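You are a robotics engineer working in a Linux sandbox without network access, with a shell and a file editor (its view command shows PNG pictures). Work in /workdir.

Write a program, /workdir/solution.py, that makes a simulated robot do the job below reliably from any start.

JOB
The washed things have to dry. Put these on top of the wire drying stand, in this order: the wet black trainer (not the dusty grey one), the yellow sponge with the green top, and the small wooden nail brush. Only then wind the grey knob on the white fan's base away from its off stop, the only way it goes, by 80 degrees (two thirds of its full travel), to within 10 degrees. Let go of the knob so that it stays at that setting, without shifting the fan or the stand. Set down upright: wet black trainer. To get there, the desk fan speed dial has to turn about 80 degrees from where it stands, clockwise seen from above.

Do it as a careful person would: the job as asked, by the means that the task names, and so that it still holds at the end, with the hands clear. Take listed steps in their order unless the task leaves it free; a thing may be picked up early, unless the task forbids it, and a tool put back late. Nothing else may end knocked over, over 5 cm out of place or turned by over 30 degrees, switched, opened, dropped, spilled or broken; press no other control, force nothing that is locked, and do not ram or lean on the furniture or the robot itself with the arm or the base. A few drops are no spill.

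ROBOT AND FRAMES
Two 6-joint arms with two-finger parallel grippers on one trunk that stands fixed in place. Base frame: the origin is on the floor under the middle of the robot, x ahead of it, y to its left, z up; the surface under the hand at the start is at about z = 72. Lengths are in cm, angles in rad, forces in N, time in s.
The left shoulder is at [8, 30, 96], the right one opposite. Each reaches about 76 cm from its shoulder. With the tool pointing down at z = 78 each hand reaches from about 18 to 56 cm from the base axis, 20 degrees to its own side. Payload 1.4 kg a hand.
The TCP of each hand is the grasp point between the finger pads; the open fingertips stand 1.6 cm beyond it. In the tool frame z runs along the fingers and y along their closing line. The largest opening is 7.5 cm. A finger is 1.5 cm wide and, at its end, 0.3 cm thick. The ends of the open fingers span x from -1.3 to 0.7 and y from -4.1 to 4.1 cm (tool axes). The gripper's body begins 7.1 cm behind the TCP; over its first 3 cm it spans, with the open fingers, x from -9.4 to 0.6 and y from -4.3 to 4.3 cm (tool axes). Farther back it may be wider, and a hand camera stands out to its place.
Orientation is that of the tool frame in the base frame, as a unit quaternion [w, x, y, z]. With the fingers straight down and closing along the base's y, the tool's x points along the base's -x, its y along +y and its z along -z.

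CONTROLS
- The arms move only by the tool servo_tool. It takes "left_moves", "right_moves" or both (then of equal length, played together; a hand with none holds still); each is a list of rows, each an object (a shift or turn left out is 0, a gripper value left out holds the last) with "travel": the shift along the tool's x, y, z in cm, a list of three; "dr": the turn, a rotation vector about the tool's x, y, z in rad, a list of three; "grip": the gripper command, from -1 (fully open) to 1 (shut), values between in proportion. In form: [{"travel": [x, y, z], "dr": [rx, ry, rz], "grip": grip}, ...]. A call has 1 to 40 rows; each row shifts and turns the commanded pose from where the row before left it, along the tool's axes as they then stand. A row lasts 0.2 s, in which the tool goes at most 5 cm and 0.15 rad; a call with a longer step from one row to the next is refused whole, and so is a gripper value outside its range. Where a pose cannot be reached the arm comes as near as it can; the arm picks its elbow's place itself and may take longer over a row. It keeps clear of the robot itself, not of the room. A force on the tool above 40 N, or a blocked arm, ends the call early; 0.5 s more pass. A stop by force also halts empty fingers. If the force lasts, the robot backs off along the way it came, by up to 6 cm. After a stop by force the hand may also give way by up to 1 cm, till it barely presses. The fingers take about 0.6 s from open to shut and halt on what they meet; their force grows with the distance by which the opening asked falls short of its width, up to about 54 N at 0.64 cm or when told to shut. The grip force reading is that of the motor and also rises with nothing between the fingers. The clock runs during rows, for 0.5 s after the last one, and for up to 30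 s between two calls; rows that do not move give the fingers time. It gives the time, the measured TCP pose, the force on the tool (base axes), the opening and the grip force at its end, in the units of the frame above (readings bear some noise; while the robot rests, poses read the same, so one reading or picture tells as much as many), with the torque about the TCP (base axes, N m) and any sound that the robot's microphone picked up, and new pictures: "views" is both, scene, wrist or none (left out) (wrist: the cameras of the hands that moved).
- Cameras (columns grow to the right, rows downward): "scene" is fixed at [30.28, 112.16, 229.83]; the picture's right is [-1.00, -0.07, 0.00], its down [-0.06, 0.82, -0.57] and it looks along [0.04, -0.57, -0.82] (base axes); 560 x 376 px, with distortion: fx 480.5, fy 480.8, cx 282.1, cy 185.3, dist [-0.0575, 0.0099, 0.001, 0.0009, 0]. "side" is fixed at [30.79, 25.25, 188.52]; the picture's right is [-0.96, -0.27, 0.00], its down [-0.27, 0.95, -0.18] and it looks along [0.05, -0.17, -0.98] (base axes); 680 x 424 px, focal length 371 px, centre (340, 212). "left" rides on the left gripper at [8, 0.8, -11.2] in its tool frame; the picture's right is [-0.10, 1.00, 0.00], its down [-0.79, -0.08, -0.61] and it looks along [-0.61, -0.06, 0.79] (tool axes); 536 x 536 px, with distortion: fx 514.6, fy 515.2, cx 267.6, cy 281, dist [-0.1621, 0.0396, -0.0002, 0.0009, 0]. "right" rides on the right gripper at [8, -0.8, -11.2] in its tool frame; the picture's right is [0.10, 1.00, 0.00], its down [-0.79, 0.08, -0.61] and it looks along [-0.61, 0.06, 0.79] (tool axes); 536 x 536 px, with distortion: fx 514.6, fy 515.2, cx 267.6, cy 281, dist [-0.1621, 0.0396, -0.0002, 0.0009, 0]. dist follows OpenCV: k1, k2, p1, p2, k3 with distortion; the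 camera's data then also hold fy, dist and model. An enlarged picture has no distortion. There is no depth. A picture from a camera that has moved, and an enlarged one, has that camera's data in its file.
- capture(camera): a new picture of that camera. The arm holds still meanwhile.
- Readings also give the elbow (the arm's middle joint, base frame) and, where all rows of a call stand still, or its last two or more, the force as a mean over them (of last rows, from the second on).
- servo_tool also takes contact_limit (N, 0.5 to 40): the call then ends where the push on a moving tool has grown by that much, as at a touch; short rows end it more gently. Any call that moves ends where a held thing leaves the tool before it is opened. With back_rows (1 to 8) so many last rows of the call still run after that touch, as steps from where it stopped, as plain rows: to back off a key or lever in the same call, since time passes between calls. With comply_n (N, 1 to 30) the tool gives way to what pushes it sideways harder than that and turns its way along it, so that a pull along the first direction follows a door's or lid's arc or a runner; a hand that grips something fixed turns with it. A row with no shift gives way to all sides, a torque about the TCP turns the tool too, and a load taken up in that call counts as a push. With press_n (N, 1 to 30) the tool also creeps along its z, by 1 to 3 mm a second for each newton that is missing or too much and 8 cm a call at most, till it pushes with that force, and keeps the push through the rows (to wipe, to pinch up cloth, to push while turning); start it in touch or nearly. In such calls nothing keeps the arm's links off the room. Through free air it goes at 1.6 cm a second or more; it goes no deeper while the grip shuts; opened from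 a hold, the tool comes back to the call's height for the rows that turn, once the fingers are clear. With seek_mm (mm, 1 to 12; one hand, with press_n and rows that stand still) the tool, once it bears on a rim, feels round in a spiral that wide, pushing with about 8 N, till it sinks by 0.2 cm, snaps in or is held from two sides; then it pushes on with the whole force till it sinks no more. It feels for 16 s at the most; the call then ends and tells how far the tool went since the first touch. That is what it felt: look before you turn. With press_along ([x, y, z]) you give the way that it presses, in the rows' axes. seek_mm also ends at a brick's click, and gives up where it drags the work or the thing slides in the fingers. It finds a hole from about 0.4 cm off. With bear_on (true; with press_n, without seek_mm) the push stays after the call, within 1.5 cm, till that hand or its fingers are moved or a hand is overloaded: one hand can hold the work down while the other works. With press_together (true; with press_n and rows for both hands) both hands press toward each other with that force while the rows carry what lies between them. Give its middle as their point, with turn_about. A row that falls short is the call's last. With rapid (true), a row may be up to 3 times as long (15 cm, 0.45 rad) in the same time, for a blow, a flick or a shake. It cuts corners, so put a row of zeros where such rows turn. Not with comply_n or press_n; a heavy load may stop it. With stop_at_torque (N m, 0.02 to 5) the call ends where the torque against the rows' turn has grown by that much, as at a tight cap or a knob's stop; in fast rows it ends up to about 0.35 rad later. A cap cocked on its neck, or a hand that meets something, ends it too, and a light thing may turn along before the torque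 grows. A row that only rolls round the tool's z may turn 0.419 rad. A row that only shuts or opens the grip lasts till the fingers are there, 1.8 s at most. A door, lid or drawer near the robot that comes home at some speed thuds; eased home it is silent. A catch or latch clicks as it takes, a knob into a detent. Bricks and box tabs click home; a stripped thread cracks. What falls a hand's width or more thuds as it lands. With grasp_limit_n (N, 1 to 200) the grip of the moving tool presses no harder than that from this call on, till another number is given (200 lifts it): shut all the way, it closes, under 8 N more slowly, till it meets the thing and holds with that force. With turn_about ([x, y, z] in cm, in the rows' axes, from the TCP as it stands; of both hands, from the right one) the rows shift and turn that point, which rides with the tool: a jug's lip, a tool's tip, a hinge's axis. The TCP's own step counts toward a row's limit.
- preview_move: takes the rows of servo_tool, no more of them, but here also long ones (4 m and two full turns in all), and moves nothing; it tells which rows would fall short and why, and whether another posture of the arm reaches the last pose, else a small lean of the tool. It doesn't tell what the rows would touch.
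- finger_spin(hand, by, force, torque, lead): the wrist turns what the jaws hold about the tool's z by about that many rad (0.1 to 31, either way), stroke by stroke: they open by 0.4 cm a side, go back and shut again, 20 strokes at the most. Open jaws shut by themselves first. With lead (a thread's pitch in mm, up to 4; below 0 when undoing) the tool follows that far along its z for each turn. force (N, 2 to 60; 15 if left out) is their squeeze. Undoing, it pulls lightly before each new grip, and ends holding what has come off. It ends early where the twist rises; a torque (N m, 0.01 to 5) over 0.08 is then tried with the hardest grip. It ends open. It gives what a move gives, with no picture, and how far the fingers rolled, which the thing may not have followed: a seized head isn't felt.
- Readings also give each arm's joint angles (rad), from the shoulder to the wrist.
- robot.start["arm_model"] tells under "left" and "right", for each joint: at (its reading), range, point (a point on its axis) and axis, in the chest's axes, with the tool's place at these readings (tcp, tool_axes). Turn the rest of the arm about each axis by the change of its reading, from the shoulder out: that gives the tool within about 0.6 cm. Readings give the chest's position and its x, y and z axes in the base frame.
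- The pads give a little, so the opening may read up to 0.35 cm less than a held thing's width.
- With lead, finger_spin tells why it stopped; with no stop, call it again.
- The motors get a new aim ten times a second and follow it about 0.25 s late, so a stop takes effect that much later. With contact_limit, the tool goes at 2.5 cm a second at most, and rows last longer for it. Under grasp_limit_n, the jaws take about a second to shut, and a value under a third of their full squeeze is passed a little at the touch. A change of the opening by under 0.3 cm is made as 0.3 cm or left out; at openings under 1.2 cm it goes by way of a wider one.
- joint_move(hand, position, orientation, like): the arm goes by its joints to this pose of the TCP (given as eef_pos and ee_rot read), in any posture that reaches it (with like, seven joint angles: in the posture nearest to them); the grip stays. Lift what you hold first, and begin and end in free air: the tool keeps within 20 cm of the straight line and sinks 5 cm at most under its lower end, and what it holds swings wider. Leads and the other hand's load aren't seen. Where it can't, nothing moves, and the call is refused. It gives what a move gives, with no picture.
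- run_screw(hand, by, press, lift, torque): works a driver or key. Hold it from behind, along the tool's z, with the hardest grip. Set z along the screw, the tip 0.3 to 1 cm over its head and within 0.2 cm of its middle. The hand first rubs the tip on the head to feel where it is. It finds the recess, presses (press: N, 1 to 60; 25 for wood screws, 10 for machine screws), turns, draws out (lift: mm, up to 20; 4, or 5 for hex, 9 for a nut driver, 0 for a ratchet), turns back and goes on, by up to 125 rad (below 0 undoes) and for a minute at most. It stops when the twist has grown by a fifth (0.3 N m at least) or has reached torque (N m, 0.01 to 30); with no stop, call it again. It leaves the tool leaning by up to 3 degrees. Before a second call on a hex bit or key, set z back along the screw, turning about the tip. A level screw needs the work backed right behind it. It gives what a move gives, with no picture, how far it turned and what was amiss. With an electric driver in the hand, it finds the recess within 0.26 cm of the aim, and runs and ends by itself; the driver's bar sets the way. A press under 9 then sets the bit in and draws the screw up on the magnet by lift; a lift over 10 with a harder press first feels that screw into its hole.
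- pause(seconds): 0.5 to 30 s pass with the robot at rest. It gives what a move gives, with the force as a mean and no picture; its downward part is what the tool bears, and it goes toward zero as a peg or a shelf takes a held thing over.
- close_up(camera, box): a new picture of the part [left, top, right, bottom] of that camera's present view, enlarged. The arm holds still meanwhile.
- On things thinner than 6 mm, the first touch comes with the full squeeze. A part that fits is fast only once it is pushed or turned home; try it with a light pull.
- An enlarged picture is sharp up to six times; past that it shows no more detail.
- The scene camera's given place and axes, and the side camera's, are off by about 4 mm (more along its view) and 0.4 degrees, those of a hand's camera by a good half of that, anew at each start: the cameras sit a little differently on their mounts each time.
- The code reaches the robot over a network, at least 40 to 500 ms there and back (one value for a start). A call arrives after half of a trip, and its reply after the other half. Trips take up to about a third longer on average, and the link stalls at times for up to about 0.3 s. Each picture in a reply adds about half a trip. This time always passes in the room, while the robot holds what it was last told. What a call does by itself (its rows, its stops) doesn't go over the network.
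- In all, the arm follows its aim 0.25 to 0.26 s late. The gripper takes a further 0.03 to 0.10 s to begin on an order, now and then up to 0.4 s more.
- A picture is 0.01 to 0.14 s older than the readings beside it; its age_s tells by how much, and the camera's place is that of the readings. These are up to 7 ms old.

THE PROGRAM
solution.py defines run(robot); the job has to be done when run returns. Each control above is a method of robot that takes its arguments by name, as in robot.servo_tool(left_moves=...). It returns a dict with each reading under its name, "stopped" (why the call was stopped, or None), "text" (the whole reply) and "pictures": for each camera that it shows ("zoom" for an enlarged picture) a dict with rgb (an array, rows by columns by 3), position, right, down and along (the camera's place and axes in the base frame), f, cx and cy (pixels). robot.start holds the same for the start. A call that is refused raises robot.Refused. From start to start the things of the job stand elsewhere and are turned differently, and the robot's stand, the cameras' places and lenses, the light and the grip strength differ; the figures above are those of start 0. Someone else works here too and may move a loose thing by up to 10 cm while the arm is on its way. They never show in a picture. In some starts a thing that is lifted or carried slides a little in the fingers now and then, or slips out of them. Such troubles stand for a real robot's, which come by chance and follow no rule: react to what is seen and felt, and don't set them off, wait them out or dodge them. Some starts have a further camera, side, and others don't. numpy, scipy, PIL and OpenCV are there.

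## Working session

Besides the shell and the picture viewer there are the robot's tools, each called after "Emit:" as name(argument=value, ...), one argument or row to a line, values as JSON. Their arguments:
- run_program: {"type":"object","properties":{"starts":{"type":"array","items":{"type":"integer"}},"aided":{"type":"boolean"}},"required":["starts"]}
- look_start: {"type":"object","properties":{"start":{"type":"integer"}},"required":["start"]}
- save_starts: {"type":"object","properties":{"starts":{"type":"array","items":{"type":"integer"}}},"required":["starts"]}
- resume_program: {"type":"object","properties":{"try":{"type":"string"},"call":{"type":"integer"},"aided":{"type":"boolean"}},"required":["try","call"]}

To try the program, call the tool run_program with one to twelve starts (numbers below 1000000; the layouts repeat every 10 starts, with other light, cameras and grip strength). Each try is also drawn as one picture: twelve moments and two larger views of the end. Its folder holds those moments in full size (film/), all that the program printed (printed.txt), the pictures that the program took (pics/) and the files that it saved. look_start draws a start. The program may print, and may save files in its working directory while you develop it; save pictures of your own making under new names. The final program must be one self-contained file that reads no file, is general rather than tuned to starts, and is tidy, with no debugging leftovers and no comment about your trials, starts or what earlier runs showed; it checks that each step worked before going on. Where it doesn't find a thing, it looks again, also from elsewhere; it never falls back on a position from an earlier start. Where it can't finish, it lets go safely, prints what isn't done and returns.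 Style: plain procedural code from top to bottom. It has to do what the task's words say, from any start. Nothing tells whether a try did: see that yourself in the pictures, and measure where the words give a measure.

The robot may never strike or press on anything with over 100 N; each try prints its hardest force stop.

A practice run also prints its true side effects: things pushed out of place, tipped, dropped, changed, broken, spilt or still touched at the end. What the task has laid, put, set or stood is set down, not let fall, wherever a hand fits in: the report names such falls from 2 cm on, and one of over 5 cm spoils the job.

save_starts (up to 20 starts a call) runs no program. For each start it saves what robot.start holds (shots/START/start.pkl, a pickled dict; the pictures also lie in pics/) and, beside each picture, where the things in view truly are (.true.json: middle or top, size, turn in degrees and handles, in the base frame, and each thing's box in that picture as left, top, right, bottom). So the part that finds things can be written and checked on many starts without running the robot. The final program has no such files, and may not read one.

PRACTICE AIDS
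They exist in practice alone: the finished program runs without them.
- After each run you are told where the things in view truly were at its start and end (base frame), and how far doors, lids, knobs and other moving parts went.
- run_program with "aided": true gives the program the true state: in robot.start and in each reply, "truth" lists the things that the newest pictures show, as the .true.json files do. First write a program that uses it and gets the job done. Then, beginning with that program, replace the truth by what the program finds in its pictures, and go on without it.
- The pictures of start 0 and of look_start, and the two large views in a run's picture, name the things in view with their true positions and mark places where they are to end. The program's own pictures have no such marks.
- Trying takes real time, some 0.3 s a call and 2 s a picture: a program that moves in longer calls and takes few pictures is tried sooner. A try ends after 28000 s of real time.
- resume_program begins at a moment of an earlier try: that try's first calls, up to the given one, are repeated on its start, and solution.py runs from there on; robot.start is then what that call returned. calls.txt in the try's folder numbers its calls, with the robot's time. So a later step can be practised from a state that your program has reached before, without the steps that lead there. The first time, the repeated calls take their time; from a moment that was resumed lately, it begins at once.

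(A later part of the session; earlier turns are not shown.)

```bash
cd /workdir && cat src/4_plan.py; cat src/dev.py; cat dv.py; cat lg.sh sm.sh
```

```text
# ---------------------------------------------------------------- planning

HOVER, LOW = 8.5, 5.2  # Heights over a grip: where the hand arrives, and where it goes straight down.
SAG = {"trainer": 3.5, "sponge": 1.0, "brush": 1.0}  # How far a thing may slide down in the fingers.
# Hand poses before the knob: distance back from it, height over the table, lean in degrees.
KNOB_GRIP = (0.45, 5.05, 65)
KNOB_ABOVE = (1.2, 5.6, 65)
KNOB_ENTRY = (3.6, 6.6, 64)
KNOB_NEAR = (5.0, 8.5, 45)
KNOB_FAR = (10.0, 12.5, 20)
# In tool axes: a hand's camera, and the direction in which the fingers hide least from it.
HAND_CAMERA = np.array([8.0, 0, -11.2])
CLEAR_SIGHT = np.array([-0.47, 0, 0.88])


def outermost(name):
    """A few points of the model that span nearly all of it."""
    reaches = CORNERS[name] / np.ptp(CORNERS[name], axis=0) @ block(*[(-1, 0, 1)] * 3).T
    return CORNERS[name][np.unique(reaches.argmax(0))]


def solids_of(name, place):
    if name == "stand":
        # Fingertips may go a little way under its top, between the legs and over their rails.
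        ends, sides = ([14.7, 15.3], [-14.7, -15.3]), ([12.2, 12.8], [-12.2, -12.8])
        core = np.vstack([block([-15.3, 15.3], [-12.8, 12.8], [12.2, 12.8]),
                          block([-11, 11], [-8.5, 8.5], [0])])
        legs = [block(xs, ys, [0, 12.8]) for xs in ends for ys in sides]
        rails = [block(xs, [-12.8, 12.8], [0, 0.5]) for xs in ends]
        return [apply(place, solid) for solid in [core, *legs, *rails]]
    if name == "fan":
        return [apply(place, part) for _, part in MODELS[name]]
    return [apply(place, outermost(name) * [1, 1, 1.2 if name == "trainer" else 1])]


def gap_meter(solids):
    """A function that gives the distance from points to the nearest of these convex solids."""
    faces = [np.unique(ConvexHull(solid).equations.round(3), axis=0) for solid in solids]

    def gap(points):
        columns = points.reshape(-1, 3).T
        gaps = [(planes[:, :3] @ columns + planes[:, 3:]).max(0) for planes in faces]
        return np.min(gaps, 0).reshape(points.shape[:-1])
    return gap


def obstacles(world, without=()):
    return gap_meter([TRUNK] + [solid for name, place in world.places.items()
                                if name not in without for solid in solids_of(name, place)])


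def ball_gaps(gap, stations, balls):
    """Gap of each of the hand's balls at each station, to the obstacles and to the table."""
    points = stations[:, None, :3] + balls[:, :3] @ tool_axes(stations).transpose(0, 2, 1)
    return gap(points) - balls[:, 3], points[..., 2] - TABLE_Z - balls[:, 3]


def arm_gaps(gap, hand, stations):
    links, spare = arm_posture(hand, stations)
    return gap(links[:, :5]) - 4.0, spare


def room(gap, hand, stations, balls):
    """The least gap between the obstacles and the hand or arm, over all these stations."""
    return min(ball_gaps(gap, stations, balls)[0].min(), arm_gaps(gap, hand, stations)[0].min())


def load_balls(grip, sag=0.0):
    """The held thing, in tool axes, as balls of no size."""
    points = apply(grip.in_hand, outermost(grip.name)) - sag * UP @ tool_axes(grip.aligned)
    return np.pad(points, [(0, 0), (0, 1)])


def plan_path(world, hand, goal, balls, without=()):
    """Stations from where the hand is to the goal, by way of two points that keep it clear."""
    start, gap = station(world, hand), obstacles(world, without)

    def shortfalls(path):
        to_things, to_table = ball_gaps(gap, path, balls)
        to_arm, spare = arm_gaps(gap, hand, path)
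        gaps = np.hstack([np.minimum(to_things, to_table + 1), to_arm, 2 + spare[:, None]])
        wanted = np.minimum(3.5, np.linspace(gaps[0], gaps[-1], len(path)).clip(0.5) + 1)
        return (wanted - gaps).clip(0), gaps[1:-1].min()

    def path_by(vias):
        legs = [start, *vias, goal]
        return np.vstack([np.linspace(a, b, 9)[:-1] for a, b in zip(legs, legs[1:])] + [goal])

    def merit(vias):
        path = path_by(vias)
        length = np.linalg.norm(np.diff(path, axis=0) * [1, 1, 1, 15, 40, 25], axis=1).sum()
        return -(shortfalls(path)[0].max(1) ** 2).sum() - 0.05 * length

    top = max(start[2], goal[2])
    tries = [np.array([raised(a, top + rise - a[2]) for a in np.linspace(start, goal, 11)[picks]])
             for rise in (0, 5, 10, 16) for picks in ([0, 10], [3, 7], [0, 5], [5, 10])]
    vias = max(tries, key=merit)
    leaning = 0 if world.held else 0.2
    change, _ = climb(lambda x: merit(vias + x.reshape(2, 6)), [4, 4, 4, 0.3, 0, leaning] * 2, 300)
    vias = vias + change.reshape(2, 6)
    if shortfalls(route([start, *vias, goal], 1.0))[1] < -0.5:
        return None
    return [*vias, goal]


def trainer_grips(place):
    """One finger goes inside the collar. Both are rolled to match its wall, which leans inward."""
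    for side, way, lean, twist in product((1, -1), (1, -1), (12, 22, 28, 34, 40), range(-20, 21, 10)):
        heading = wrap(bearing(place[:3, 1] * side * way) - np.pi / 2)
        point = apply(place, [-5.7, 2.5 * side, 5.8]) - 0.06 * (34 - lean) * unit(heading)
        aligned = np.array([*point, heading, way * 8 * DEG, lean * DEG])
        yield SimpleNamespace(
            kind=(side, way, lean), station=aligned + [0, 0, 0, twist * DEG, 0, 0], aligned=aligned,
            width=0.9, opening=4.4, merit=-abs(lean - 27) / 15 - abs(twist) / 10)


def block_grips(name, place):
    """Grips across a small thing; in a tight place twisted, rolled aside or near its end.

    It may be set down with a little more or less lean, since it then swings level in the fingers.
    """
    heights, middle = apply(place, CORNERS[name])[:, 2], middle_of(name, place)
    middle[2] = max(heights.min() + 2.3, heights.max() - 1.5)
    for axis, width in zip(place[:3, :3].T, np.ptp(CORNERS[name], axis=0)):
        if abs(axis[2]) > 0.7 or width > OPEN - 1:
            continue
        opening = min(OPEN, width + 2.6)
        twists, rolls = ((0, -15, 15), (0, -15, 15, -28, 28)) if opening < OPEN else ((0,), (0, -18, 18))
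        for way, lean, back, twist, roll, tilt in product(
                (1, -1), range(0, 50, 7), (0, 1.5, 3), twists, rolls, (0, -14, 14)):
            heading = wrap(bearing(axis * way) - np.pi / 2)
            square = np.array([*(middle - back * unit(heading)), heading, 0, lean * DEG])
            lower_finger = (opening / 2 + 0.3) * np.sin(abs(roll) * DEG)
            yield SimpleNamespace(
                kind=lean + tilt, width=width, opening=opening,
                station=backed(square + np.array([0, 0, 0, twist, roll, 0]) * DEG,
                               max(0, lower_finger - 0.9)),
                aligned=square + np.array([0, 0, 0, 0, roll / 2, tilt]) * DEG,
                merit=-((lean - 23) / 15) ** 2 - back ** 2 / 8
                - abs(twist) / 10 - abs(roll) / 7 - abs(tilt) / 7)


def clear_grips(world, name, without=()):
    """The grips that a hand can reach and has room for, best first; of each kind only the best.

    Closing fingers turn the thing into line with them: it is then held as from "aligned".
    """
    place, gap, best = world.places[name], obstacles(world, (name, *without)), {}
    grips = list(trainer_grips(place) if name == "trainer" else block_grips(name, place))
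    descents = np.array([backed(grip.station, height) for height in (0, 2.5, LOW, HOVER) for grip in grips])
    to_hand = ball_gaps(gap, descents, hand_balls(max(grip.opening for grip in grips)))[0].min(1)
    for hand in SHOULDERS:
        to_arm, spares = arm_gaps(gap, hand, descents)
        clears = np.minimum(to_hand, to_arm.min(1)).reshape(4, -1).min(0)
        for grip, clear, spare in zip(grips, clears, spares.reshape(4, -1).min(0)):
            merit = grip.merit + 0.5 * min(spare, 3) + min(clear, 3) + 3 * min(clear - 1.5, 0)
            merit -= 2 * sum(distance(grip.station, failed) < 2 for failed in world.failed[hand])
            rival = best.get((hand, grip.kind))
            if clear > -0.7 and spare > 0.5 and (not rival or merit > rival.merit):
                best[hand, grip.kind] = SimpleNamespace(**{
                    **vars(grip), "name": name, "hand": hand, "merit": merit, "clear": clear,
                    "in_hand": np.linalg.inv(tool_place(grip.aligned)) @ place})
    return sorted(best.values(), key=lambda grip: -grip.merit)[:16]


def spots_for(world, grips):
    """Ways to set a thing on the stand from these grips: the best for each place and direction."""
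    name, stand = grips[0].name, world.places["stand"]
    grid = apply(stand, block(np.arange(-13.5, 14, 1.5), np.arange(-12, 13, 1.5), [0]))
    least, ample = (-2, 1.0) if name == "trainer" else (0, 2.5)
    knob_hand = np.vstack([apply(tool_place(at), hand_balls(OPEN)[:, :3])
                           for at in knob_stations(world.places["fan"])])
    found = []
    for grip in grips:
        headings = bearing(stand[:3, 3] - SHOULDERS[grip.hand]) + np.arange(-80, 81, 10) * DEG
        spots = np.array([[*point, heading, *grip.aligned[4:]] for point in grid for heading in headings])
        points = load_balls(grip)[:, :3] @ tool_axes(spots).transpose(0, 2, 1)
        spots[:, 2] = STAND_Z - points[..., 2].min(1)
        points += spots[:, None, :3]
        inside, middles = stand_margin(world, points).min(1), points.mean(1)
        spare = np.minimum(*(arm_posture(grip.hand, raised(spots, up))[1] for up in (0, SAG[name] + 4)))
        wires_crossed = np.ptp(points @ stand[:3, 0], axis=1) / 1.5
        to_knob_hand = np.linalg.norm(middles[:, None] - knob_hand, axis=-1).min(1)
        merits = (grip.merit + 2 * np.minimum(inside, ample) + np.minimum(spare, 2)
                  + np.minimum(wires_crossed, 4) + np.minimum(to_knob_hand - 11, 0))
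        for later in THINGS[THINGS.index(name) + 1:]:
            # Leave room over what still lies on the table, in case that is moved toward the stand.
            apart = np.linalg.norm((points - world.places[later][:3, 3])[..., :2], axis=-1).min(1)
            merits += (0.25 if name == "trainer" else 0.1) * np.minimum(apart - 18, 0)
        for i in np.flatnonzero((inside > least) & (stand_margin(world, middles) > (5 if name == "trainer" else 2.5)) & (spare > 0.7)):
            cell = (*(middles[i, :2] // 2.8), spots[i, 3] // (30 * DEG))
            found.append((merits[i], cell, grip, spots[i]))

    gap, best = obstacles(world, (name, "stand")), {}
    for merit, cell, grip, spot in sorted(found, key=lambda entry: -entry[0]):
        if cell not in best:
            balls = np.vstack([hand_balls(release_opening(grip)), load_balls(grip)])
            way_out = np.array([spot, backed(spot, LOW), backed(spot, HOVER)])
            clear = room(gap, grip.hand, way_out, balls)
            best[cell] = clear > 0.7 and SimpleNamespace(
                grip=grip, station=spot, place=tool_place(spot) @ grip.in_hand,
                merit=merit + crowding(clear),
                balls=np.vstack([np.column_stack([apply(tool_place(at), balls[:, :3]), balls[:, 3]])
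                                 for at in (spot, way_out[2], grip.station)]))
    return list(filter(None, best.values()))


def release_opening(grip):
    return min(grip.opening, grip.width + (3.5 if grip.name == "trainer" else 1.5))


def crowding(gap):
    return np.minimum(gap - 3, 0) - 20 * (gap < 0.7)


def plan_spot(world, grips):
    """Choose a grip and a spot on the stand that also leave room for the things still to come."""
    first = THINGS.index(grips[0].name)
    choices = [spots_for(world, grips)]
    if not choices[0]:
        return None
    for later in range(first + 1, len(THINGS)):
        grips = clear_grips(world, THINGS[later], without=THINGS[first:later])
        choices.append(grips and spots_for(world, grips))
    choices = list(filter(None, choices))

    def conflicts(earlier, later):
        gap = gap_meter(solids_of(earlier[0].grip.name, np.eye(4)))
        balls = np.array([spot.balls for spot in later], np.float32)
        return np.array([crowding((gap(apply(np.linalg.inv(spot.place), balls[..., :3]))
                                   - balls[..., 3]).min(1)) for spot in earlier])

    merits = [np.array([spot.merit for spot in spots]) for spots in choices]
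    if len(choices) == 2:
        merits[0] += (conflicts(*choices) + merits[1]).max(1)
    if len(choices) == 3:
        rest = conflicts(*choices[1:]) + merits[1][:, None] + merits[2]
        merits[0] += [(rest + second[:, None] + third).max() for second, third in
                      zip(conflicts(choices[0], choices[1]), conflicts(choices[0], choices[2]))]
    return choices[0][merits[0].argmax()]


def plan_outlook(world, point):
    """A hand and a station from which its camera has this point well in view."""
    gap, best, best_merit = obstacles(world), None, -np.inf
    for hand, lean, distance, swing in product(SHOULDERS, (-15, 0, 15, 30), (44, 38, 32), (0, -30, 30)):
        at = np.array([0, 0, 0, bearing(point - SHOULDERS[hand]) + swing * DEG, 0, lean * DEG])
        at[:3] = point - apply(tool_place(at), HAND_CAMERA + distance * CLEAR_SIGHT)
        merit = distance / 4 - lean / 15 - abs(swing) / 30
        if (merit > best_merit and at[0] < 42 and at[2] > STAND_Z + 6
                and arm_posture(hand, at[None])[1] > 1 and room(gap, hand, at[None], hand_balls(OPEN)) > 3):
            best, best_merit = (hand, at), merit
    return best


def knob_station(fan, back, height, lean, swing=0.0):
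    """The hand before the knob, pointing at it from a heading swung off the fan's axis (degrees)."""
    spot = KNOB - back * unit(swing * DEG) + height * UP
    return station_of(fan @ tool_place(np.array([*spot, swing * DEG, 0, lean * DEG])))


def knob_stations(fan):
    return [knob_station(fan, *KNOB_GRIP, swing) for swing in (-12, 12)] + [
        knob_station(fan, *KNOB_NEAR), knob_station(fan, *KNOB_FAR)]




# ================= DEV HARNESS
import pickle as _pk, time as _tm, traceback as _tb
_LOG=open('log.txt','w'); _T={}; _REC=[]; _IMS=[]; _S={'pic':None}
def log(*a): print(*a,file=_LOG,flush=True)
_KEY={'profile':'desk fan speed dial','fingers':'-','collar':'wet trainer','trainer':'wet trainer','brush':'nail brush','stand':'wire drying stand','sponge':'sponge','fan':'desk fan speed dial','knob':'desk fan speed dial','foot':'desk fan speed dial'}
def _true(n):
    T=_T; t=T.get(_KEY[n])
    if t is None: return None
    if n=='sponge': c=np.array(t['corners'])[:,:2]; D=(c[:,None]-c).reshape(-1,2); d=np.linalg.norm(D,axis=1); yaw=bearing(D[abs(d-9).argmin()]) if abs(d-9).min()<abs(d-6).min()+.1 else bearing(D[abs(d-6).argmin()])+np.pi/2; z=t['centre'][2]-1.6
    elif n in('fan','knob','foot','profile'): yaw=(T.get('desk fan',{'yaw':-129})['yaw']+90)*DEG-(n in('knob','profile'))*t['now']*DEG; z=72
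    else: yaw=t.get('yaw',0)*DEG; z=t['foot_top_z'][0]
    return place_at(np.array([*t['centre'][:2],z])+6*unit(yaw)*(n in('fan','foot')),turn(UP*yaw))
def _err(n,P):
    Q=_true(n)
    if Q is None or P is None: return ''
    return 'err %s tilt %s'%(np.r_[(P-Q)[:3,3],wrap(bearing(P[:3,0])-bearing(Q[:3,0]),2*np.pi if n in('trainer','collar','fan','knob','foot') else np.pi)/DEG].round(1),_T[_KEY[n]].get('tilt'))
np.set_printoptions(suppress=True)
def _st(s): return ' '.join('%.1f'%v for v in np.r_[s[:3],s[3:]/DEG])
_call=call
def call(world,control,**a):
    r=_call(world,control,**a)
    for t in r.get('truth',[]):
        if 'centre' in t:
            o=_T.get(t['name'])
            if o and t['name'] in _KEY.values() and (np.linalg.norm(np.subtract(o['centre'],t['centre']))>.09 or abs(o.get('now',0)-t.get('now',0))>.4): log('      truth',t['name'],t['centre'],t.get('yaw',''),t.get('tilt',''),t.get('now',''))
            _T[t['name']]=t
    if control=='servo_tool':
        h='left' if 'left_moves' in a else 'right'; rows=a[h+'_moves']
        log('%6.1f'%r['time_s'],h[0],'n%d'%len(rows),('grip %.2f'%rows[0]['grip']) if 'grip' in rows[0] else 'PRESS' if 'press_n' in a else '',_st(station(world,h)),'w',r[h+'_grip_width'],'F',np.round(r[h+'_wrist_force']).astype(int),('STOP '+r['stopped'][:75]) if r['stopped'] else '',r.get('sound',''))
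    elif r.get('pictures'):
        for k,p in r['pictures'].items():
            p=dict(p); p['jpg']=cv2.imencode('.png' if a.get('camera') in SHOULDERS else '.jpg',p.pop('rgb'))[1]
            _REC.append(dict(camera=a.get('camera'),key=k,pic=p,T=dict(_T),places=dict(world.places),held=world.held and dict(vars(world.held)),r={k:v for k,v in world.readings.items() if k not in('pictures','truth','text','arm_model')}))
    return r
_fit=fit
def fit(world,views,name,guesses,*a,**k):
    P,q=_fit(world,views,name,guesses,*a,**k)
    if len(guesses)==1 or name=='knob':
        log('   fit',name,'#%d'%(len(_REC)-1),'q %.2f'%q,'up',(P[:2,2]/DEG).round(0),'moved %.1f'%shifted_by(name,guesses[0],P),_err(name,P))
        for v in filter(None,views):
            im=np.clip(v.rgb[:,:,::-1]*1.3,0,255).astype(np.uint8); im[~v.valid]//=2
            im[cv2.morphologyEx(paint(v,name,P),cv2.MORPH_GRADIENT,np.ones((2,2),np.uint8))>0]=(0,255,0)
            im=cv2.resize(im,(220,220)); cv2.putText(im,'%d %s %.2f'%(len(_REC)-1,name,q),(2,12),0,.45,(0,255,255)); _IMS.append(im)
    return P,q
_search=search
def search(world,pictures,name,*a,**k):
    P,q=_search(world,pictures,name,*a,**k); log('   search',name,'#%d'%(len(_REC)-1),'q %.2f'%q,P is not None and (P[:3,3].round(1),P[:3,2].round(1)),_err(name,P)); return P,q
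_plan_spot=plan_spot
def plan_spot(world,grips,*a,**k):
    s=_plan_spot(world,grips,*a,**k); log('== plan',grips[0].name,s and (s.grip.hand,_st(s.grip.station),'%.1f'%s.grip.merit,'->',_st(s.station),'%.1f'%s.merit)); return s
_plan_path=plan_path
def plan_path(world,hand,goal,*a,**k):
    p=_plan_path(world,hand,goal,*a,**k); log('   path',' > '.join(_st(s) for s in p) if p else 'NONE to '+_st(goal)); return p
_read_knob=read_knob
def read_knob(world,*a):
    r=_read_knob(world,*a); log('   READ %.1f true %s'%(r,_T.get(_KEY['knob'],{}).get('now'))); return r
_run=run
def run(robot):
    for t in robot.start.get('truth',[]):
        if 'centre' in t: _T[t['name']]=t
    t0=_tm.process_time()
    try: _run(robot)
    except Exception: log(_tb.format_exc()); print(_tb.format_exc()[-600:])
    log('cpu',_tm.process_time()-t0); _pk.dump(_REC,open('rec.pkl','wb'))
    if _IMS:
        while len(_IMS)%8: _IMS.append(0*_IMS[0])
        cv2.imwrite('fits.jpg',np.vstack([np.hstack(_IMS[i:i+8]) for i in range(0,len(_IMS),8)]))
# offline vision harness
import sys,time,json,pickle,glob
exec(''.join(open('src/'+f).read() for f in('1_head.py','2_shapes.py','3_vision.py','4_plan.py')))
from sheet import sheet
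def station(world,hand):
    w,x,y,z=world.readings[hand+'_ee_rot']
    return station_of(place_at(world.readings[hand+'_eef_pos'],Rotation.from_quat([x,y,z,w]).as_matrix()))
KEY={'trainer':'wet trainer','brush':'nail brush','stand':'wire drying stand','sponge':'sponge','fan':'desk fan speed dial'}
def truth_file(i):
    T={}
    for c in ('scene','side'):
        for t in json.load(open(f'shots/{i}/pics/000_{c}.true.json'))['things']:
            if 'centre' in t: T[t['name']]=t
    return T
def true_place(T,n):
    if n=='foot': n='fan'
    if n=='knob': F=true_place(T,'fan'); return F@place_at(KNOB,turn(-UP*T[KEY['fan']]['now']*DEG))
    t=T[KEY[n]]
    if n=='sponge': c=np.array(t['corners'])[:,:2]; D=(c[:,None]-c).reshape(-1,2); d=np.linalg.norm(D,axis=1); yaw=bearing(D[abs(d-9).argmin()]) if abs(d-9).min()<abs(d-6).min()+.1 else bearing(D[abs(d-6).argmin()])+np.pi/2; z=t['top_z']-3.2
    elif n=='fan': yaw=(T['desk fan']['yaw']+90)*DEG; z=72
    else: yaw=t['yaw']*DEG; z=t['foot_top_z'][0]
    return place_at(np.array([*t['centre'][:2],z])+6*unit(yaw)*(n=='fan'),turn(UP*yaw))
def err(n,P,Q):
    if P is None: return np.array([99,99,99,99.])
    return np.r_[(P-Q)[:3,3],wrap(bearing(P[:3,0])-bearing(Q[:3,0]),2*np.pi if n in('trainer','fan','foot','knob') else np.pi)/DEG]
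def show(view,name,place,txt='',grades=None):
    im=np.clip(view.rgb[:,:,::-1]*1.2,0,255).astype(np.uint8); im[~view.valid]//=2
    g=grades or [c for c in dict(MODELS[name])]; G=np.zeros_like(im)
    for k,c in enumerate(g[-3:]): G[...,k]=(view.grades[1+COLOURS.index(c)].clip(-1,1)*view.valid+1)*127
    if place is not None:
        L=paint(view,name,place); e=cv2.morphologyEx(L,cv2.MORPH_GRADIENT,np.ones((2,2),np.uint8))>0; im[e]=(0,255,0)
    im=np.hstack([im,G]); cv2.putText(im,txt,(2,12),0,.42,(0,255,255)); return im
def records(run):
    R=pickle.load(open((glob.glob(f'runs/{run}/rec.pkl') or glob.glob(f'runs/{run}*/rec.pkl'))[0],'rb'))
    for e in R:
        e['pic']['rgb']=cv2.imdecode(e['pic']['jpg'],1); e['w']=SimpleNamespace(readings=e['r'],places=dict(e['places']),held=e['held'] and SimpleNamespace(**e['held']))
    return R
#!/bin/bash
# lg.sh run [pattern]: key lines of a log
grep -E "${2:-fit|search|==|STOP|grip|PRESS|truth|NONE|Error|line|cpu}" /workdir/runs/$1*/log.txt | cut -c1-150 | sed 's/  */ /g'
for d in runs/$1*; do echo -n "${d#runs/}: "; awk '/fit foot/{exit} 1' $d/log.txt | grep -E "== plan|STOP|grip 1.00|thud|search|NONE|Error" | awk '/== plan/{printf "%s%s ", substr($3,1,2), ($4=="None"?"-NONE":"")} /search/{printf "s%s%s ", substr($2,1,1), substr($5,2)} /grip 1.00/{printf "(%s) ", $13} /left the/{printf "LEFT "} /STOP/{printf "STOP "} /thud/{printf "THUD "} /path NONE/{printf "NOPATH "} /Error/{printf "ERROR "}'; grep READ $d/log.txt | awk '{printf "|%s/%s", $2,$4}'; echo; done
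```

```bash
cd /workdir && ls -d runs/023*; ./lg.sh 023_*71 '.' 2>/dev/null | head -5; ls runs | tail -14
```

```text
runs/023_start71
runs/023_start80
runs/023_start81
runs/023_start82
runs/023_start83
runs/023_start84
runs/023_start85
runs/023_start86
runs/023_start87
runs/023_start88
runs/023_start89
 2.6 l n10 21.3 33.1 100.0 9.8 0.3 15.5 w 7.5 F [ 2 -1 2] 
 5.3 r n10 21.1 -33.0 100.2 -10.0 -0.1 15.2 w 7.5 F [2 0 4] 
 search fan #1 q 0.78 (array([ 66.8, -32.6, 72. ]), array([0., 0., 1.])) err [ 0.8 -0.6 0. -2.7] tilt None
 search stand #1 q 0.86 (array([58.5, 2.9, 72. ]), array([0., 0., 1.])) err [ 0.3 -0.8 0. 0.4] tilt 0
 search trainer #1 q 0.58 (array([33.3, 33. , 72. ]), array([0., 0., 1.])) err [0.3 0.6 0. 1.3] tilt 0
022_start74
022_start75
022_start78
023_start71
023_start80
023_start81
023_start82
023_start83
023_start84
023_start85
023_start86
023_start87
023_start88
023_start89
```

```bash
cd /workdir && awk '/== plan brush/{p=1} p' runs/023_start71/log.txt | awk '/fit foot/{exit} 1' | cut -c1-170 | sed 's/  */ /g' | head -130
```

```text
== plan brush ('left', '38.0 12.3 74.3 -62.1 15.0 28.0', '2.0', '->', '52.6 4.6 87.1 -27.3 7.5 28.0', '11.0')
 150.2 l n1 grip -1.00 20.8 33.2 100.4 9.7 -0.2 14.9 w 7.5 F [ 1 -1 2] 
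 path 20.9 33.1 100.3 9.4 -0.2 15.0 > 26.5 24.9 92.9 -21.0 7.4 20.2 > 34.6 13.7 82.8 -62.1 15.0 28.0
 154.0 l n13 34.4 14.1 82.6 -61.5 15.0 27.6 w 7.5 F [-4 3 1] 
 fit brush #18 q 0.96 up [0. 0.] moved 2.3 err [-0.2 -1.2 1.5 0.8] tilt 0
 156.0 l n5 35.7 10.2 81.0 -62.1 14.5 28.0 w 7.5 F [-3 3 2] 
 156.8 l n1 36.1 10.1 80.4 -61.2 15.0 28.2 w 7.5 F [-4 4 1] 
 fit brush #19 q 0.95 up [0. 0.] moved 0.3 err [-0.5 -1.2 1.5 0.7] tilt 0
 157.9 l n1 grip -0.65 36.2 10.1 80.4 -61.0 15.3 28.2 w 6.2 F [-2 2 1] 
 158.9 l n2 36.5 9.9 80.0 -60.9 15.4 28.6 w 6.2 F [ 0 -1 2] 
 160.0 l n2 36.2 10.2 78.9 -61.3 15.1 27.8 w 6.2 F [-1 0 4] 
 160.8 l n1 36.3 10.4 78.3 -61.0 14.9 28.2 w 6.2 F [0 0 2] 
 162.1 l n2 36.4 10.7 76.5 -61.5 14.6 27.2 w 6.2 F [-3 1 3] 
 163.2 l n2 37.1 10.7 75.5 -61.6 15.0 28.0 w 6.2 F [-3 0 2] 
 164.0 l n1 37.3 10.6 75.4 -61.1 15.2 28.4 w 6.2 F [-5 2 3] 
 fit brush #20 q 0.74 up [0. 0.] moved 0.8 err [-0.9 -0.6 1.5 0.7] tilt 0
 truth nail brush [38.2, 10.6, 73.7] 117.0 0 
 166.7 l n1 grip 1.00 37.4 10.5 75.3 -61.2 15.3 28.7 w 3.75 F [-1 1 4] 
 167.5 l n1 grip 1.00 37.4 10.5 75.3 -61.2 15.3 28.7 w 3.72 F [-2 0 1] 
 truth nail brush [37.6, 11.1, 73.7] 113.0 0 
 170.4 l n6 35.6 10.4 79.4 -61.6 14.3 26.9 w 0.0 F [-1 0 0] STOP stopped in row 6 (left hand): the held thing left the tool; the commanded p 
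 171.6 l n1 grip -0.65 35.7 10.4 79.4 -61.5 14.3 26.9 w 6.2 F [-1 0 0] 
 174.0 l n9 32.7 11.5 87.8 -61.5 14.2 27.2 w 6.2 F [ 2 -3 -2] 
 path 26.6 23.0 94.4 -22.3 7.1 21.1 > 21.1 32.9 100.0 9.6 0.0 15.1 > 21.0 33.0 100.0 10.0 0.0 15.0
 178.2 l n12 20.9 33.1 99.9 10.0 0.6 14.4 w 6.2 F [ 0 -1 -2] 
 search brush #22 q 0.73 (array([38. , 11.3, 72. ]), array([0., 0., 1.])) err [0.4 0.2 0. 0.4] tilt 0
== plan brush ('left', '37.4 12.7 74.3 -66.6 0.0 28.0', '2.7', '->', '54.0 3.1 87.1 -27.3 0.0 28.0', '11.7')
 191.8 l n1 grip -1.00 20.9 33.1 100.1 10.0 0.5 15.0 w 7.5 F [ 1 0 -1] 
 path 21.6 32.3 99.3 6.6 0.5 15.6 > 24.7 28.7 95.8 -9.1 0.3 18.3 > 36.3 15.3 82.8 -66.6 0.0 28.0
 196.0 l n13 36.0 15.5 83.0 -65.8 -0.1 28.0 w 7.5 F [-5 2 1] 
 fit brush #23 q 0.95 up [0. 0.] moved 1.7 err [ 0.3 -1.3 0.7 1. ] tilt 0
 198.0 l n5 37.0 11.6 80.8 -67.1 -0.1 28.1 w 7.5 F [-1 1 0] 
 198.8 l n1 37.2 11.3 80.1 -65.8 -0.3 27.9 w 7.5 F [-7 4 2] 
 fit brush #24 q 0.95 up [0. 0.] moved 0.4 err [-0. -1.3 0.7 -0.2] tilt 0
 200.3 l n1 grip -0.65 37.4 11.2 80.2 -65.6 -0.2 27.9 w 6.32 F [-2 2 0] 
 201.3 l n2 37.5 10.9 79.8 -66.8 0.7 28.6 w 6.32 F [1 0 3] 
 202.4 l n2 36.9 11.2 78.6 -67.1 -0.0 27.8 w 6.32 F [-3 1 3] 
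 203.2 l n1 36.9 11.2 78.0 -67.2 -0.2 27.7 w 6.32 F [-1 0 3] 
 204.4 l n2 37.1 11.1 76.6 -67.2 0.4 28.1 w 6.32 F [ 0 -1 3] 
 205.5 l n2 37.0 11.2 75.3 -67.3 0.1 28.0 w 6.32 F [0 0 3] 
 206.3 l n1 37.0 11.2 74.9 -67.4 0.1 27.9 w 6.32 F [0 0 2] 
 fit brush #25 q 0.79 up [0. 0.] moved 0.4 err [-0.3 -1. 0.7 -0.2] tilt 0
 209.4 l n1 grip 1.00 37.0 11.2 74.9 -67.4 -0.2 28.2 w 3.56 F [-2 0 2] 
 210.7 l n1 grip 1.00 37.0 11.1 74.9 -67.5 -0.3 28.3 w 3.56 F [-1 1 2] 
 truth nail brush [37.0, 11.3, 77.9] 113.0 2 
 212.5 l n6 36.5 11.4 79.2 -67.5 -1.2 27.1 w 3.56 F [ 0 0 -4] 
 truth nail brush [37.5, 11.2, 79.0] 113.0 0 
 213.5 l n2 37.0 11.2 80.3 -67.2 -0.1 27.9 w 3.56 F [-2 2 -3] 
 path 37.9 9.0 90.3 -52.8 -0.1 27.9 > 46.4 5.5 100.9 -26.9 -0.1 27.9 > 54.0 3.1 91.8 -27.3 0.0 28.0
 truth nail brush [42.0, 19.2, 73.7] 121.0 180 
 217.2 l n21 37.9 9.6 87.4 -57.2 0.4 28.0 w 0.06 F [-1 0 0] STOP stopped in row 5 (left hand): the held thing left the tool; the commanded p 
 path 26.7 25.1 95.8 -12.8 0.2 19.3 > 21.9 31.8 99.4 6.6 0.0 15.7 > 21.0 33.0 100.0 10.0 0.0 15.0
 220.7 l n12 21.2 32.9 99.8 10.0 0.1 14.7 w 0.06 F [-2 -2 -5] 
 search brush #27 q 0.38 (array([53.9, -7.3, 88.1]), array([-0., -0., -1.])) err [ 11.9 -26.5 16.1 48.7] tilt 180
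 230.6 l n1 grip -1.00 21.1 33.0 99.9 10.1 -0.0 14.6 w 7.47 F [ 0 -1 -1] 
 path 23.0 28.1 100.2 -1.8 -0.0 10.7 > 25.6 21.8 100.7 -17.6 -0.0 5.3 > 28.1 15.3 101.2 -33.6 0.0 0.0
 233.5 l n8 27.9 15.5 101.3 -33.2 0.3 0.7 w 7.47 F [-4 3 -4] 
 search brush #28 q 0.80 (array([43. , 17.4, 72. ]), array([0., 0., 1.])) err [ 1. -1.8 0. 1.5] tilt 180
 path 25.5 21.6 100.8 -18.2 0.2 5.7 > 22.7 28.6 100.3 -1.0 0.1 11.4 > 21.0 33.0 100.0 10.0 0.0 15.0
 237.3 l n8 21.0 33.0 100.2 9.3 0.8 14.1 w 7.47 F [2 0 4] 
== plan brush ('left', '41.4 20.0 74.3 -42.5 0.0 42.0', '-1.1', '->', '54.0 3.1 87.1 -27.3 0.0 42.0', '7.8')
 243.1 l n1 grip -1.00 21.0 33.0 100.2 9.3 0.8 14.1 w 7.47 F [1 0 2] 
 path 23.4 31.8 97.8 2.6 0.8 17.8 > 27.0 29.8 94.2 -7.8 0.4 23.7 > 37.9 23.2 82.8 -42.5 0.0 42.0
 246.3 l n10 37.8 23.2 82.8 -41.7 -0.1 42.2 w 7.47 F [-6 -1 2] 
 fit brush #29 q 0.55 up [0. 0.] moved 2.8 err [ 2.1 -1.9 -2.3 -4.3] tilt 180
 248.8 l n7 42.4 20.6 79.8 -48.4 0.2 42.3 w 7.47 F [-4 0 2] 
 249.8 l n2 42.6 19.9 78.8 -49.2 -0.1 42.1 w 7.47 F [-5 2 2] 
 fit brush #30 q 0.23 up [0. 0.] moved 2.3 err [ 0.7 -0.9 -2.3 5.8] tilt 180
 252.8 l n10 40.0 23.4 87.2 -48.7 0.3 41.9 w 7.47 F [ 3 0 -1] 
 path 26.6 30.2 96.3 -7.3 0.2 22.9 > 22.8 32.1 98.8 4.4 0.0 17.5 > 21.0 33.0 100.0 10.0 0.0 15.0
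 256.6 l n10 20.9 33.1 99.8 9.0 -0.7 14.7 w 7.47 F [ 1 -1 -2] 
 257.4 l n1 grip -1.00 20.9 33.1 99.8 9.2 -0.7 14.7 w 7.47 F [ 0 0 -1] 
 path 21.2 32.8 99.8 8.4 -0.7 14.3 > 25.4 28.3 99.4 -2.1 -0.4 8.6 > 32.1 21.3 98.8 -18.4 0.0 0.0
 260.6 l n8 32.1 21.3 99.0 -17.4 0.1 0.6 w 7.47 F [-6 3 -4] 
 search brush #31 q 0.79 (array([43.1, 18.4, 72. ]), array([0., 0., 1.])) err [ 1.1 -0.8 0. 1. ] tilt 180
 path 25.0 28.8 99.6 0.1 0.0 9.8 > 21.7 32.3 99.9 8.3 0.0 14.1 > 21.0 33.0 100.0 10.0 0.0 15.0
 265.3 l n7 21.3 33.3 100.2 9.4 0.5 14.5 w 7.47 F [ 2 -1 1] 
== plan brush ('left', '41.5 20.9 74.3 -58.0 0.0 42.0', '0.1', '->', '54.0 3.1 87.1 -27.3 0.0 42.0', '9.0')
 270.3 l n1 grip -1.00 21.3 33.3 100.2 9.3 0.6 14.5 w 7.47 F [2 0 1] 
 path 22.5 32.8 99.1 4.9 0.6 16.2 > 24.5 31.8 97.1 -3.0 0.3 19.4 > 39.0 25.0 82.8 -58.0 0.0 42.0
 273.8 l n12 38.6 25.1 82.9 -57.3 0.2 41.7 w 7.47 F [-3 -2 3] 
 fit brush #32 q 0.55 up [0. 0.] moved 1.4 err [ 1. -0.9 -1.4 1.4] tilt 180
 275.9 l n6 40.9 21.4 79.6 -58.0 -0.4 42.3 w 7.47 F [-2 0 2] 
 276.9 l n2 41.4 20.9 78.9 -57.7 -0.1 42.3 w 7.47 F [-4 0 2] 
 fit brush #33 q 0.50 up [0. 0.] moved 0.7 err [ 0.5 -1.3 -1.4 2.6] tilt 180
 278.6 l n1 grip -0.65 41.5 20.9 78.9 -57.7 0.0 42.3 w 6.35 F [-4 0 1] 
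 279.7 l n2 41.2 20.4 78.3 -56.5 0.6 42.3 w 6.35 F [2 0 1] 
 280.6 l n2 41.0 20.4 77.4 -56.4 0.2 41.9 w 6.35 F [0 0 3] 
 281.5 l n1 40.9 20.4 76.7 -56.5 0.0 41.9 w 6.35 F [2 1 1] 
 282.6 l n2 40.8 20.4 75.3 -56.1 0.0 42.1 w 6.35 F [0 0 3] 
 283.7 l n2 40.6 20.4 74.4 -56.1 -0.5 41.7 w 6.35 F [-5 1 10] 
 284.6 l n1 40.6 20.4 74.4 -56.2 -1.0 42.3 w 6.32 F [-10 3 17] 
 truth nail brush [43.3, 19.3, 73.7] 123.0 180 
 287.2 l n1 grip 1.00 42.0 20.6 74.3 -56.1 1.7 43.4 w 3.56 F [-3 2 11] 
 truth nail brush [43.3, 19.2, 73.7] 123.0 180 
 288.0 l n1 grip 1.00 42.0 20.5 74.3 -56.1 1.8 43.5 w 3.56 F [-3 2 8] 
 truth nail brush [40.8, 19.1, 76.4] 123.0 175 
 289.6 l n5 39.6 20.4 77.2 -56.5 -2.2 40.0 w 3.56 F [ 0 1 -3] 
 truth nail brush [41.7, 19.0, 77.8] 123.0 177 
 290.8 l n3 40.5 20.4 78.7 -56.5 -0.6 41.3 w 3.56 F [ 0 0 -3] 
 path 26.5 13.1 96.0 -29.3 -0.6 41.3 > 41.6 5.5 100.5 6.3 -0.3 41.6 > 54.0 3.1 91.8 -27.3 0.0 42.0
 truth nail brush [55.7, 3.0, 91.2] 152.0 174 
 297.8 l n29 53.8 3.2 92.8 -27.4 0.2 42.6 w 3.56 F [-6 3 -1] 
 truth nail brush [56.0, 2.8, 90.3] 152.0 174 
 298.8 l n2 54.1 3.0 91.9 -27.6 0.2 42.1 w 3.56 F [-9 5 -2] 
 truth nail brush [56.0, 2.8, 90.4] 152.0 174 
 fit stand #35 q 0.86 up [0. 0.] moved 0.2 err [ 0.3 -0.9 0. 0.6] tilt 0
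 truth nail brush [57.1, 2.3, 86.7] 152.0 177 
 304.4 l n22 PRESS 55.1 2.4 88.2 -27.5 0.2 45.1 w 3.56 F [0 0 3] 
 truth nail brush [57.1, 2.3, 86.5] 154.0 180 
 305.8 l n1 grip -0.36 55.1 2.4 88.3 -27.5 0.2 45.1 w 5.05 F [ 1 -2 1] 
 308.7 l n11 50.6 5.0 94.7 -27.5 0.1 42.8 w 5.05 F [ 8 -5 0] 
 fit brush #36 q 0.38 up [0. 0.] moved 1.3 err [ 0.5 -1.3 0. 1.2] tilt 180
 path 33.0 13.5 105.4 -7.6 0.1 30.1 > 25.9 25.0 102.5 3.7 0.1 21.3 > 21.0 33.0 100.0 10.0 0.0 15.0
 313.8 l n17 20.9 33.2 100.4 9.8 0.3 15.6 w 5.05 F [ 2 0 -1] 
 fit brush #38 q 0.48 up [0. 0.] moved 1.3 err [ 0.2 -0. 0. 0.9] tilt 180
 fit trainer #40 q 0.61 up [-0. 0.] moved 0.2 err [ 0.2 -0.2 0. -0.7] tilt 0
 fit sponge #42 q 0.77 up [ 0. -0.] moved 0.1 err [ 0.5 -0.1 -0. -0.8] tilt None
 fit brush #44 q 0.48 up [0. 0.] moved 0.1 err [0.3 0. 0. 1.8] tilt 180
 317.1 r n1 grip -1.00 20.9 -33.2 100.5 -10.2 -0.3 15.7 w 7.47 F [-1 0 0] 
 path 29.5 -29.8 96.9 -16.8 -0.3 17.8 > 30.6 -29.3 96.3 -17.7 -0.2 17.9 > 54.8 -22.0 84.5 -41.7 0.0 20.0
 321.7 r n15 54.7 -21.9 84.9 -41.7 0.5 19.8 w 7.47 F [-12 -3 -1] 
```

```bash
cd /workdir && awk '/== plan sponge/{p=1} p' runs/023_start80/log.txt | cut -c1-170 | sed 's/  */ /g' | head -48; echo; grep -E "search|fit" runs/023_start83/log.txt | head -6;  awk '/fit brush/{n++} n>=4' runs/023_start83/log.txt | cut -c1-170 | sed 's/  */ /g' | tail -28
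```

```text
== plan sponge ('right', '38.7 -33.3 74.3 -8.5 0.0 28.0', '4.4', '->', '53.8 -3.3 87.1 34.3 0.0 28.0', '15.4')
 104.3 r n1 grip -1.00 21.1 -33.0 100.0 -10.1 -0.1 14.9 w 7.49 F [1 0 0] 
 path 24.0 -33.0 96.7 -9.8 -0.1 17.4 > 32.6 -32.9 86.7 -8.7 -0.0 24.9 > 35.9 -32.9 82.8 -8.5 0.0 28.0
 107.4 r n9 35.7 -32.9 83.4 -8.2 0.2 28.5 w 7.49 F [ 0 -1 2] 
 fit sponge #10 q 0.89 up [0. 0.] moved 1.8 err [-0.8 -0.7 0.7 4.5] tilt None
 109.0 r n3 36.5 -33.1 80.4 -4.8 -0.3 27.3 w 7.49 F [-2 2 2] 
 109.9 r n1 37.4 -33.4 80.1 -4.4 -0.2 28.0 w 7.49 F [-4 0 1] 
 fit sponge #11 q 0.86 up [0. 0.] moved 0.2 err [-1. -0.8 0.7 4.3] tilt None
 111.1 r n1 grip -1.00 37.4 -33.4 80.1 -4.4 -0.2 28.0 w 7.49 F [-4 0 1] 
 112.1 r n2 37.8 -33.5 79.7 -4.6 0.1 28.8 w 7.49 F [3 1 1] 
 113.2 r n2 37.1 -33.5 78.5 -4.7 0.2 28.1 w 7.49 F [1 0 2] 
 114.0 r n1 37.0 -33.4 78.0 -4.4 0.0 27.7 w 7.49 F [-3 -1 4] 
 115.2 r n2 37.0 -33.4 76.7 -4.5 0.1 28.0 w 7.49 F [0 0 3] 
 truth sponge [38.1, -32.6, 73.7] 
 116.4 r n2 37.3 -33.4 75.3 -4.6 0.3 28.3 w 7.49 F [-2 0 3] 
 truth sponge [38.2, -32.5, 73.8] 
 117.2 r n1 37.3 -33.4 75.0 -4.5 0.3 28.3 w 7.49 F [-1 0 4] 
 fit sponge #12 q 0.53 up [0. 0.] moved 0.9 err [-0.6 -0.2 0.5 5.6] tilt None
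 truth sponge [38.2, -32.6, 73.7] 
 120.8 r n1 grip 1.00 37.5 -33.1 75.1 -4.5 0.9 28.7 w 4.1 F [-1 0 4] 
 truth sponge [37.0, -32.3, 76.5] 
 122.6 r n6 36.2 -33.5 79.2 -4.7 -0.7 25.9 w 2.51 F [-3 -1 -2] 
 truth sponge [37.8, -32.5, 77.4] 
 123.6 r n2 37.0 -33.7 80.0 -4.9 -0.7 27.5 w 1.82 F [ 0 0 -3] 
 path 45.4 -18.4 91.6 16.5 -0.3 27.7 > 53.7 -3.5 91.8 34.1 0.0 28.0 > 53.8 -3.3 91.8 34.3 0.0 28.0
 truth sponge [54.1, -2.8, 90.2] 
 128.8 r n21 54.2 -3.5 93.1 33.6 -0.7 29.4 w 1.82 F [-8 -5 -3] 
 truth sponge [53.6, -2.6, 88.9] 
 129.8 r n2 53.8 -3.3 91.9 34.5 -0.3 27.8 w 1.82 F [-7 -4 -2] 
 fit stand #14 q 0.83 up [0. 0.] moved 0.1 err [ 0.4 -0.4 0. 0.7] tilt 0
 truth sponge [54.0, -2.3, 86.6] 
 135.6 r n22 PRESS 54.4 -3.0 88.9 34.5 -0.5 29.3 w 1.56 F [4 2 6] 
 path 35.9 -19.5 95.1 10.2 -0.3 21.7 > 23.9 -30.3 99.0 -6.0 0.0 16.4 > 21.0 -33.0 100.0 -10.0 0.0 15.0
 truth sponge [21.9, -32.0, 96.4] 
 140.8 r n17 21.1 -33.5 99.6 -9.6 -1.1 12.9 w 1.1 F [ 1 2 -4] 
 search sponge #16 q 0.00 False 
 truth sponge [22.0, -32.0, 96.5] 
 146.3 l n1 grip -1.00 20.7 33.4 100.4 9.9 -0.0 15.1 w 7.49 F [0 0 0] 
 path 21.2 32.6 100.3 8.6 -0.0 15.1 > 28.3 22.4 98.9 -9.3 -0.0 15.1 > 38.4 7.9 96.9 -34.3 0.0 15.0
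 149.8 l n12 38.2 7.7 96.9 -33.8 -0.3 15.2 w 7.49 F [-7 5 -4] 
 search sponge #17 q 0.00 False 
 151.3 l n1 grip -1.00 38.2 7.7 97.0 -33.8 -0.3 15.3 w 7.49 F [-4 4 -2] 
 path 38.0 7.2 96.8 -34.6 -0.3 15.3 > 37.5 6.0 96.5 -36.5 -0.1 15.2 > 35.8 2.2 95.3 -43.0 0.0 15.0
 153.2 l n4 35.9 2.4 95.5 -43.3 -0.1 14.6 w 7.49 F [-1 1 0] 
 search sponge #18 q 0.00 False 
 154.6 l n1 grip -1.00 35.9 2.4 95.5 -43.3 -0.1 14.6 w 7.49 F [-4 2 -1] 
 path 35.7 3.1 95.5 -42.4 -0.1 14.7 > 33.9 11.4 95.4 -32.3 -0.1 14.8 > 32.2 18.7 95.3 -23.4 0.0 15.0
 157.3 l n7 32.5 18.6 95.1 -23.5 0.2 14.9 w 7.49 F [ 6 -3 3] 

   search fan #1 q 0.72 (array([ 67.2, -33.2,  72. ]), array([0., 0., 1.])) err [ 1.3 -1.3  0.  84.6] tilt None
   search stand #1 q 0.85 (array([59. ,  0.8, 72. ]), array([0., 0., 1.])) err [ 0.2 -0.   0.   0. ] tilt 0
   search trainer #1 q 0.70 (array([49.1, 30.4, 72. ]), array([0., 0., 1.])) err [-0.2  0.3  0.  -0.7] tilt 0
   search sponge #1 q 0.70 (array([ 33.7, -22.8,  72. ]), array([0., 0., 1.])) err [ 0.2 -0.2  0.   0.4] tilt None
   search brush #1 q 0.56 (array([28.6,  0.6, 72. ]), array([0., 0., 1.])) err [0.  0.1 0.  1.5] tilt 0
   fit trainer #3 q 0.71 up [0. 0.] moved 0.1 err [-0.2  0.3  0.  -0.2] tilt 0
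 fit trainer #31 q 0.66 up [0. 0.] moved 0.2 err [-0.7 0.2 0. 1.9] tilt 0
 fit sponge #33 q 0.79 up [-0. -0.] moved 0.0 err [ 0.4 -0.1 -0. 1. ] tilt None
 fit brush #35 q 0.79 up [ 0. -0.] moved 0.1 err [-0. 0.1 0. -0.9] tilt 0
 227.3 r n1 grip -1.00 20.6 -32.8 100.5 -10.2 -0.1 15.8 w 7.44 F [0 0 1] 
 path 29.6 -35.2 96.8 7.5 -0.1 20.2 > 30.0 -35.4 96.6 8.1 -0.0 20.3 > 56.0 -44.7 84.5 45.6 0.0 20.0
 truth desk fan speed dial [61.4, -29.0, 76.8] 0.0
 231.8 r n16 53.7 -46.1 84.5 44.9 2.3 17.0 w 7.47 F [-16 5 -2] 
 truth desk fan speed dial [61.6, -28.5, 77.4] 0.0
 233.2 r n3 55.3 -45.0 84.8 45.8 1.2 19.3 w 7.47 F [-20 -1 2] 
 truth desk fan speed dial [61.7, -27.8, 77.5] 0.0
 233.9 r n1 56.3 -44.6 84.4 45.6 -0.4 20.5 w 7.47 F [-8 -4 1] 
 truth desk fan speed dial [61.7, -27.7, 77.6] 0.0
 fit foot #36 q 0.43 up [10. 4.] moved 9.7 err [ 0.4 3.8 -2. 61.6] tilt None
 path 28.9 -36.2 97.3 5.9 -0.2 19.9 > 28.5 -36.0 97.5 4.9 0.0 19.6 > 21.0 -33.0 100.0 -10.0 0.0 15.0
 truth desk fan speed dial [61.6, -25.9, 76.7] 0.0
 238.9 r n15 22.8 -31.4 96.9 -9.6 1.4 19.5 w 7.44 F [ 1 -1 0] 
 240.3 r n4 20.7 -32.8 99.7 -10.0 -0.1 14.5 w 7.44 F [-1 2 -2] 
 search fan #38 q 0.79 (array([ 65.7, -31.2, 72. ]), array([0., 0., 1.])) err [ -0.5 -1.5 0. -16.1] tilt None
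 path 26.0 -27.1 96.8 -14.4 -0.1 19.6 > 27.7 -25.4 95.8 -15.8 -0.1 20.9 > 56.6 -18.1 84.5 -55.1 0.0 20.0
 253.4 r n15 56.6 -18.3 85.2 -55.2 0.2 19.8 w 7.44 F [-13 -3 -2] 
 254.2 r n1 56.5 -18.1 84.5 -55.1 -0.2 19.6 w 7.44 F [-10 -4 0] 
 fit foot #39 q 0.81 up [-2. 2.] moved 2.8 err [ 0.1 0.7 1. -1. ] tilt None
 fit knob #41 q 0.84 up [-2. 2.] moved 0.2 err [ 0.2 0.6 0.6 -0.7] tilt None
 READ -0.2 true 0.0
 path NONE to 58.3 -21.1 81.1 -49.9 0.4 47.4
 path 26.0 -24.3 98.5 -18.3 -0.1 28.8 > 23.3 -29.6 99.5 -12.5 0.0 20.3 > 21.0 -33.0 100.0 -10.0 0.0 15.0
 269.3 r n17 21.0 -32.7 99.2 -10.3 -0.8 15.5 w 7.44 F [-2 3 -4] 
cpu 116.986220297
```

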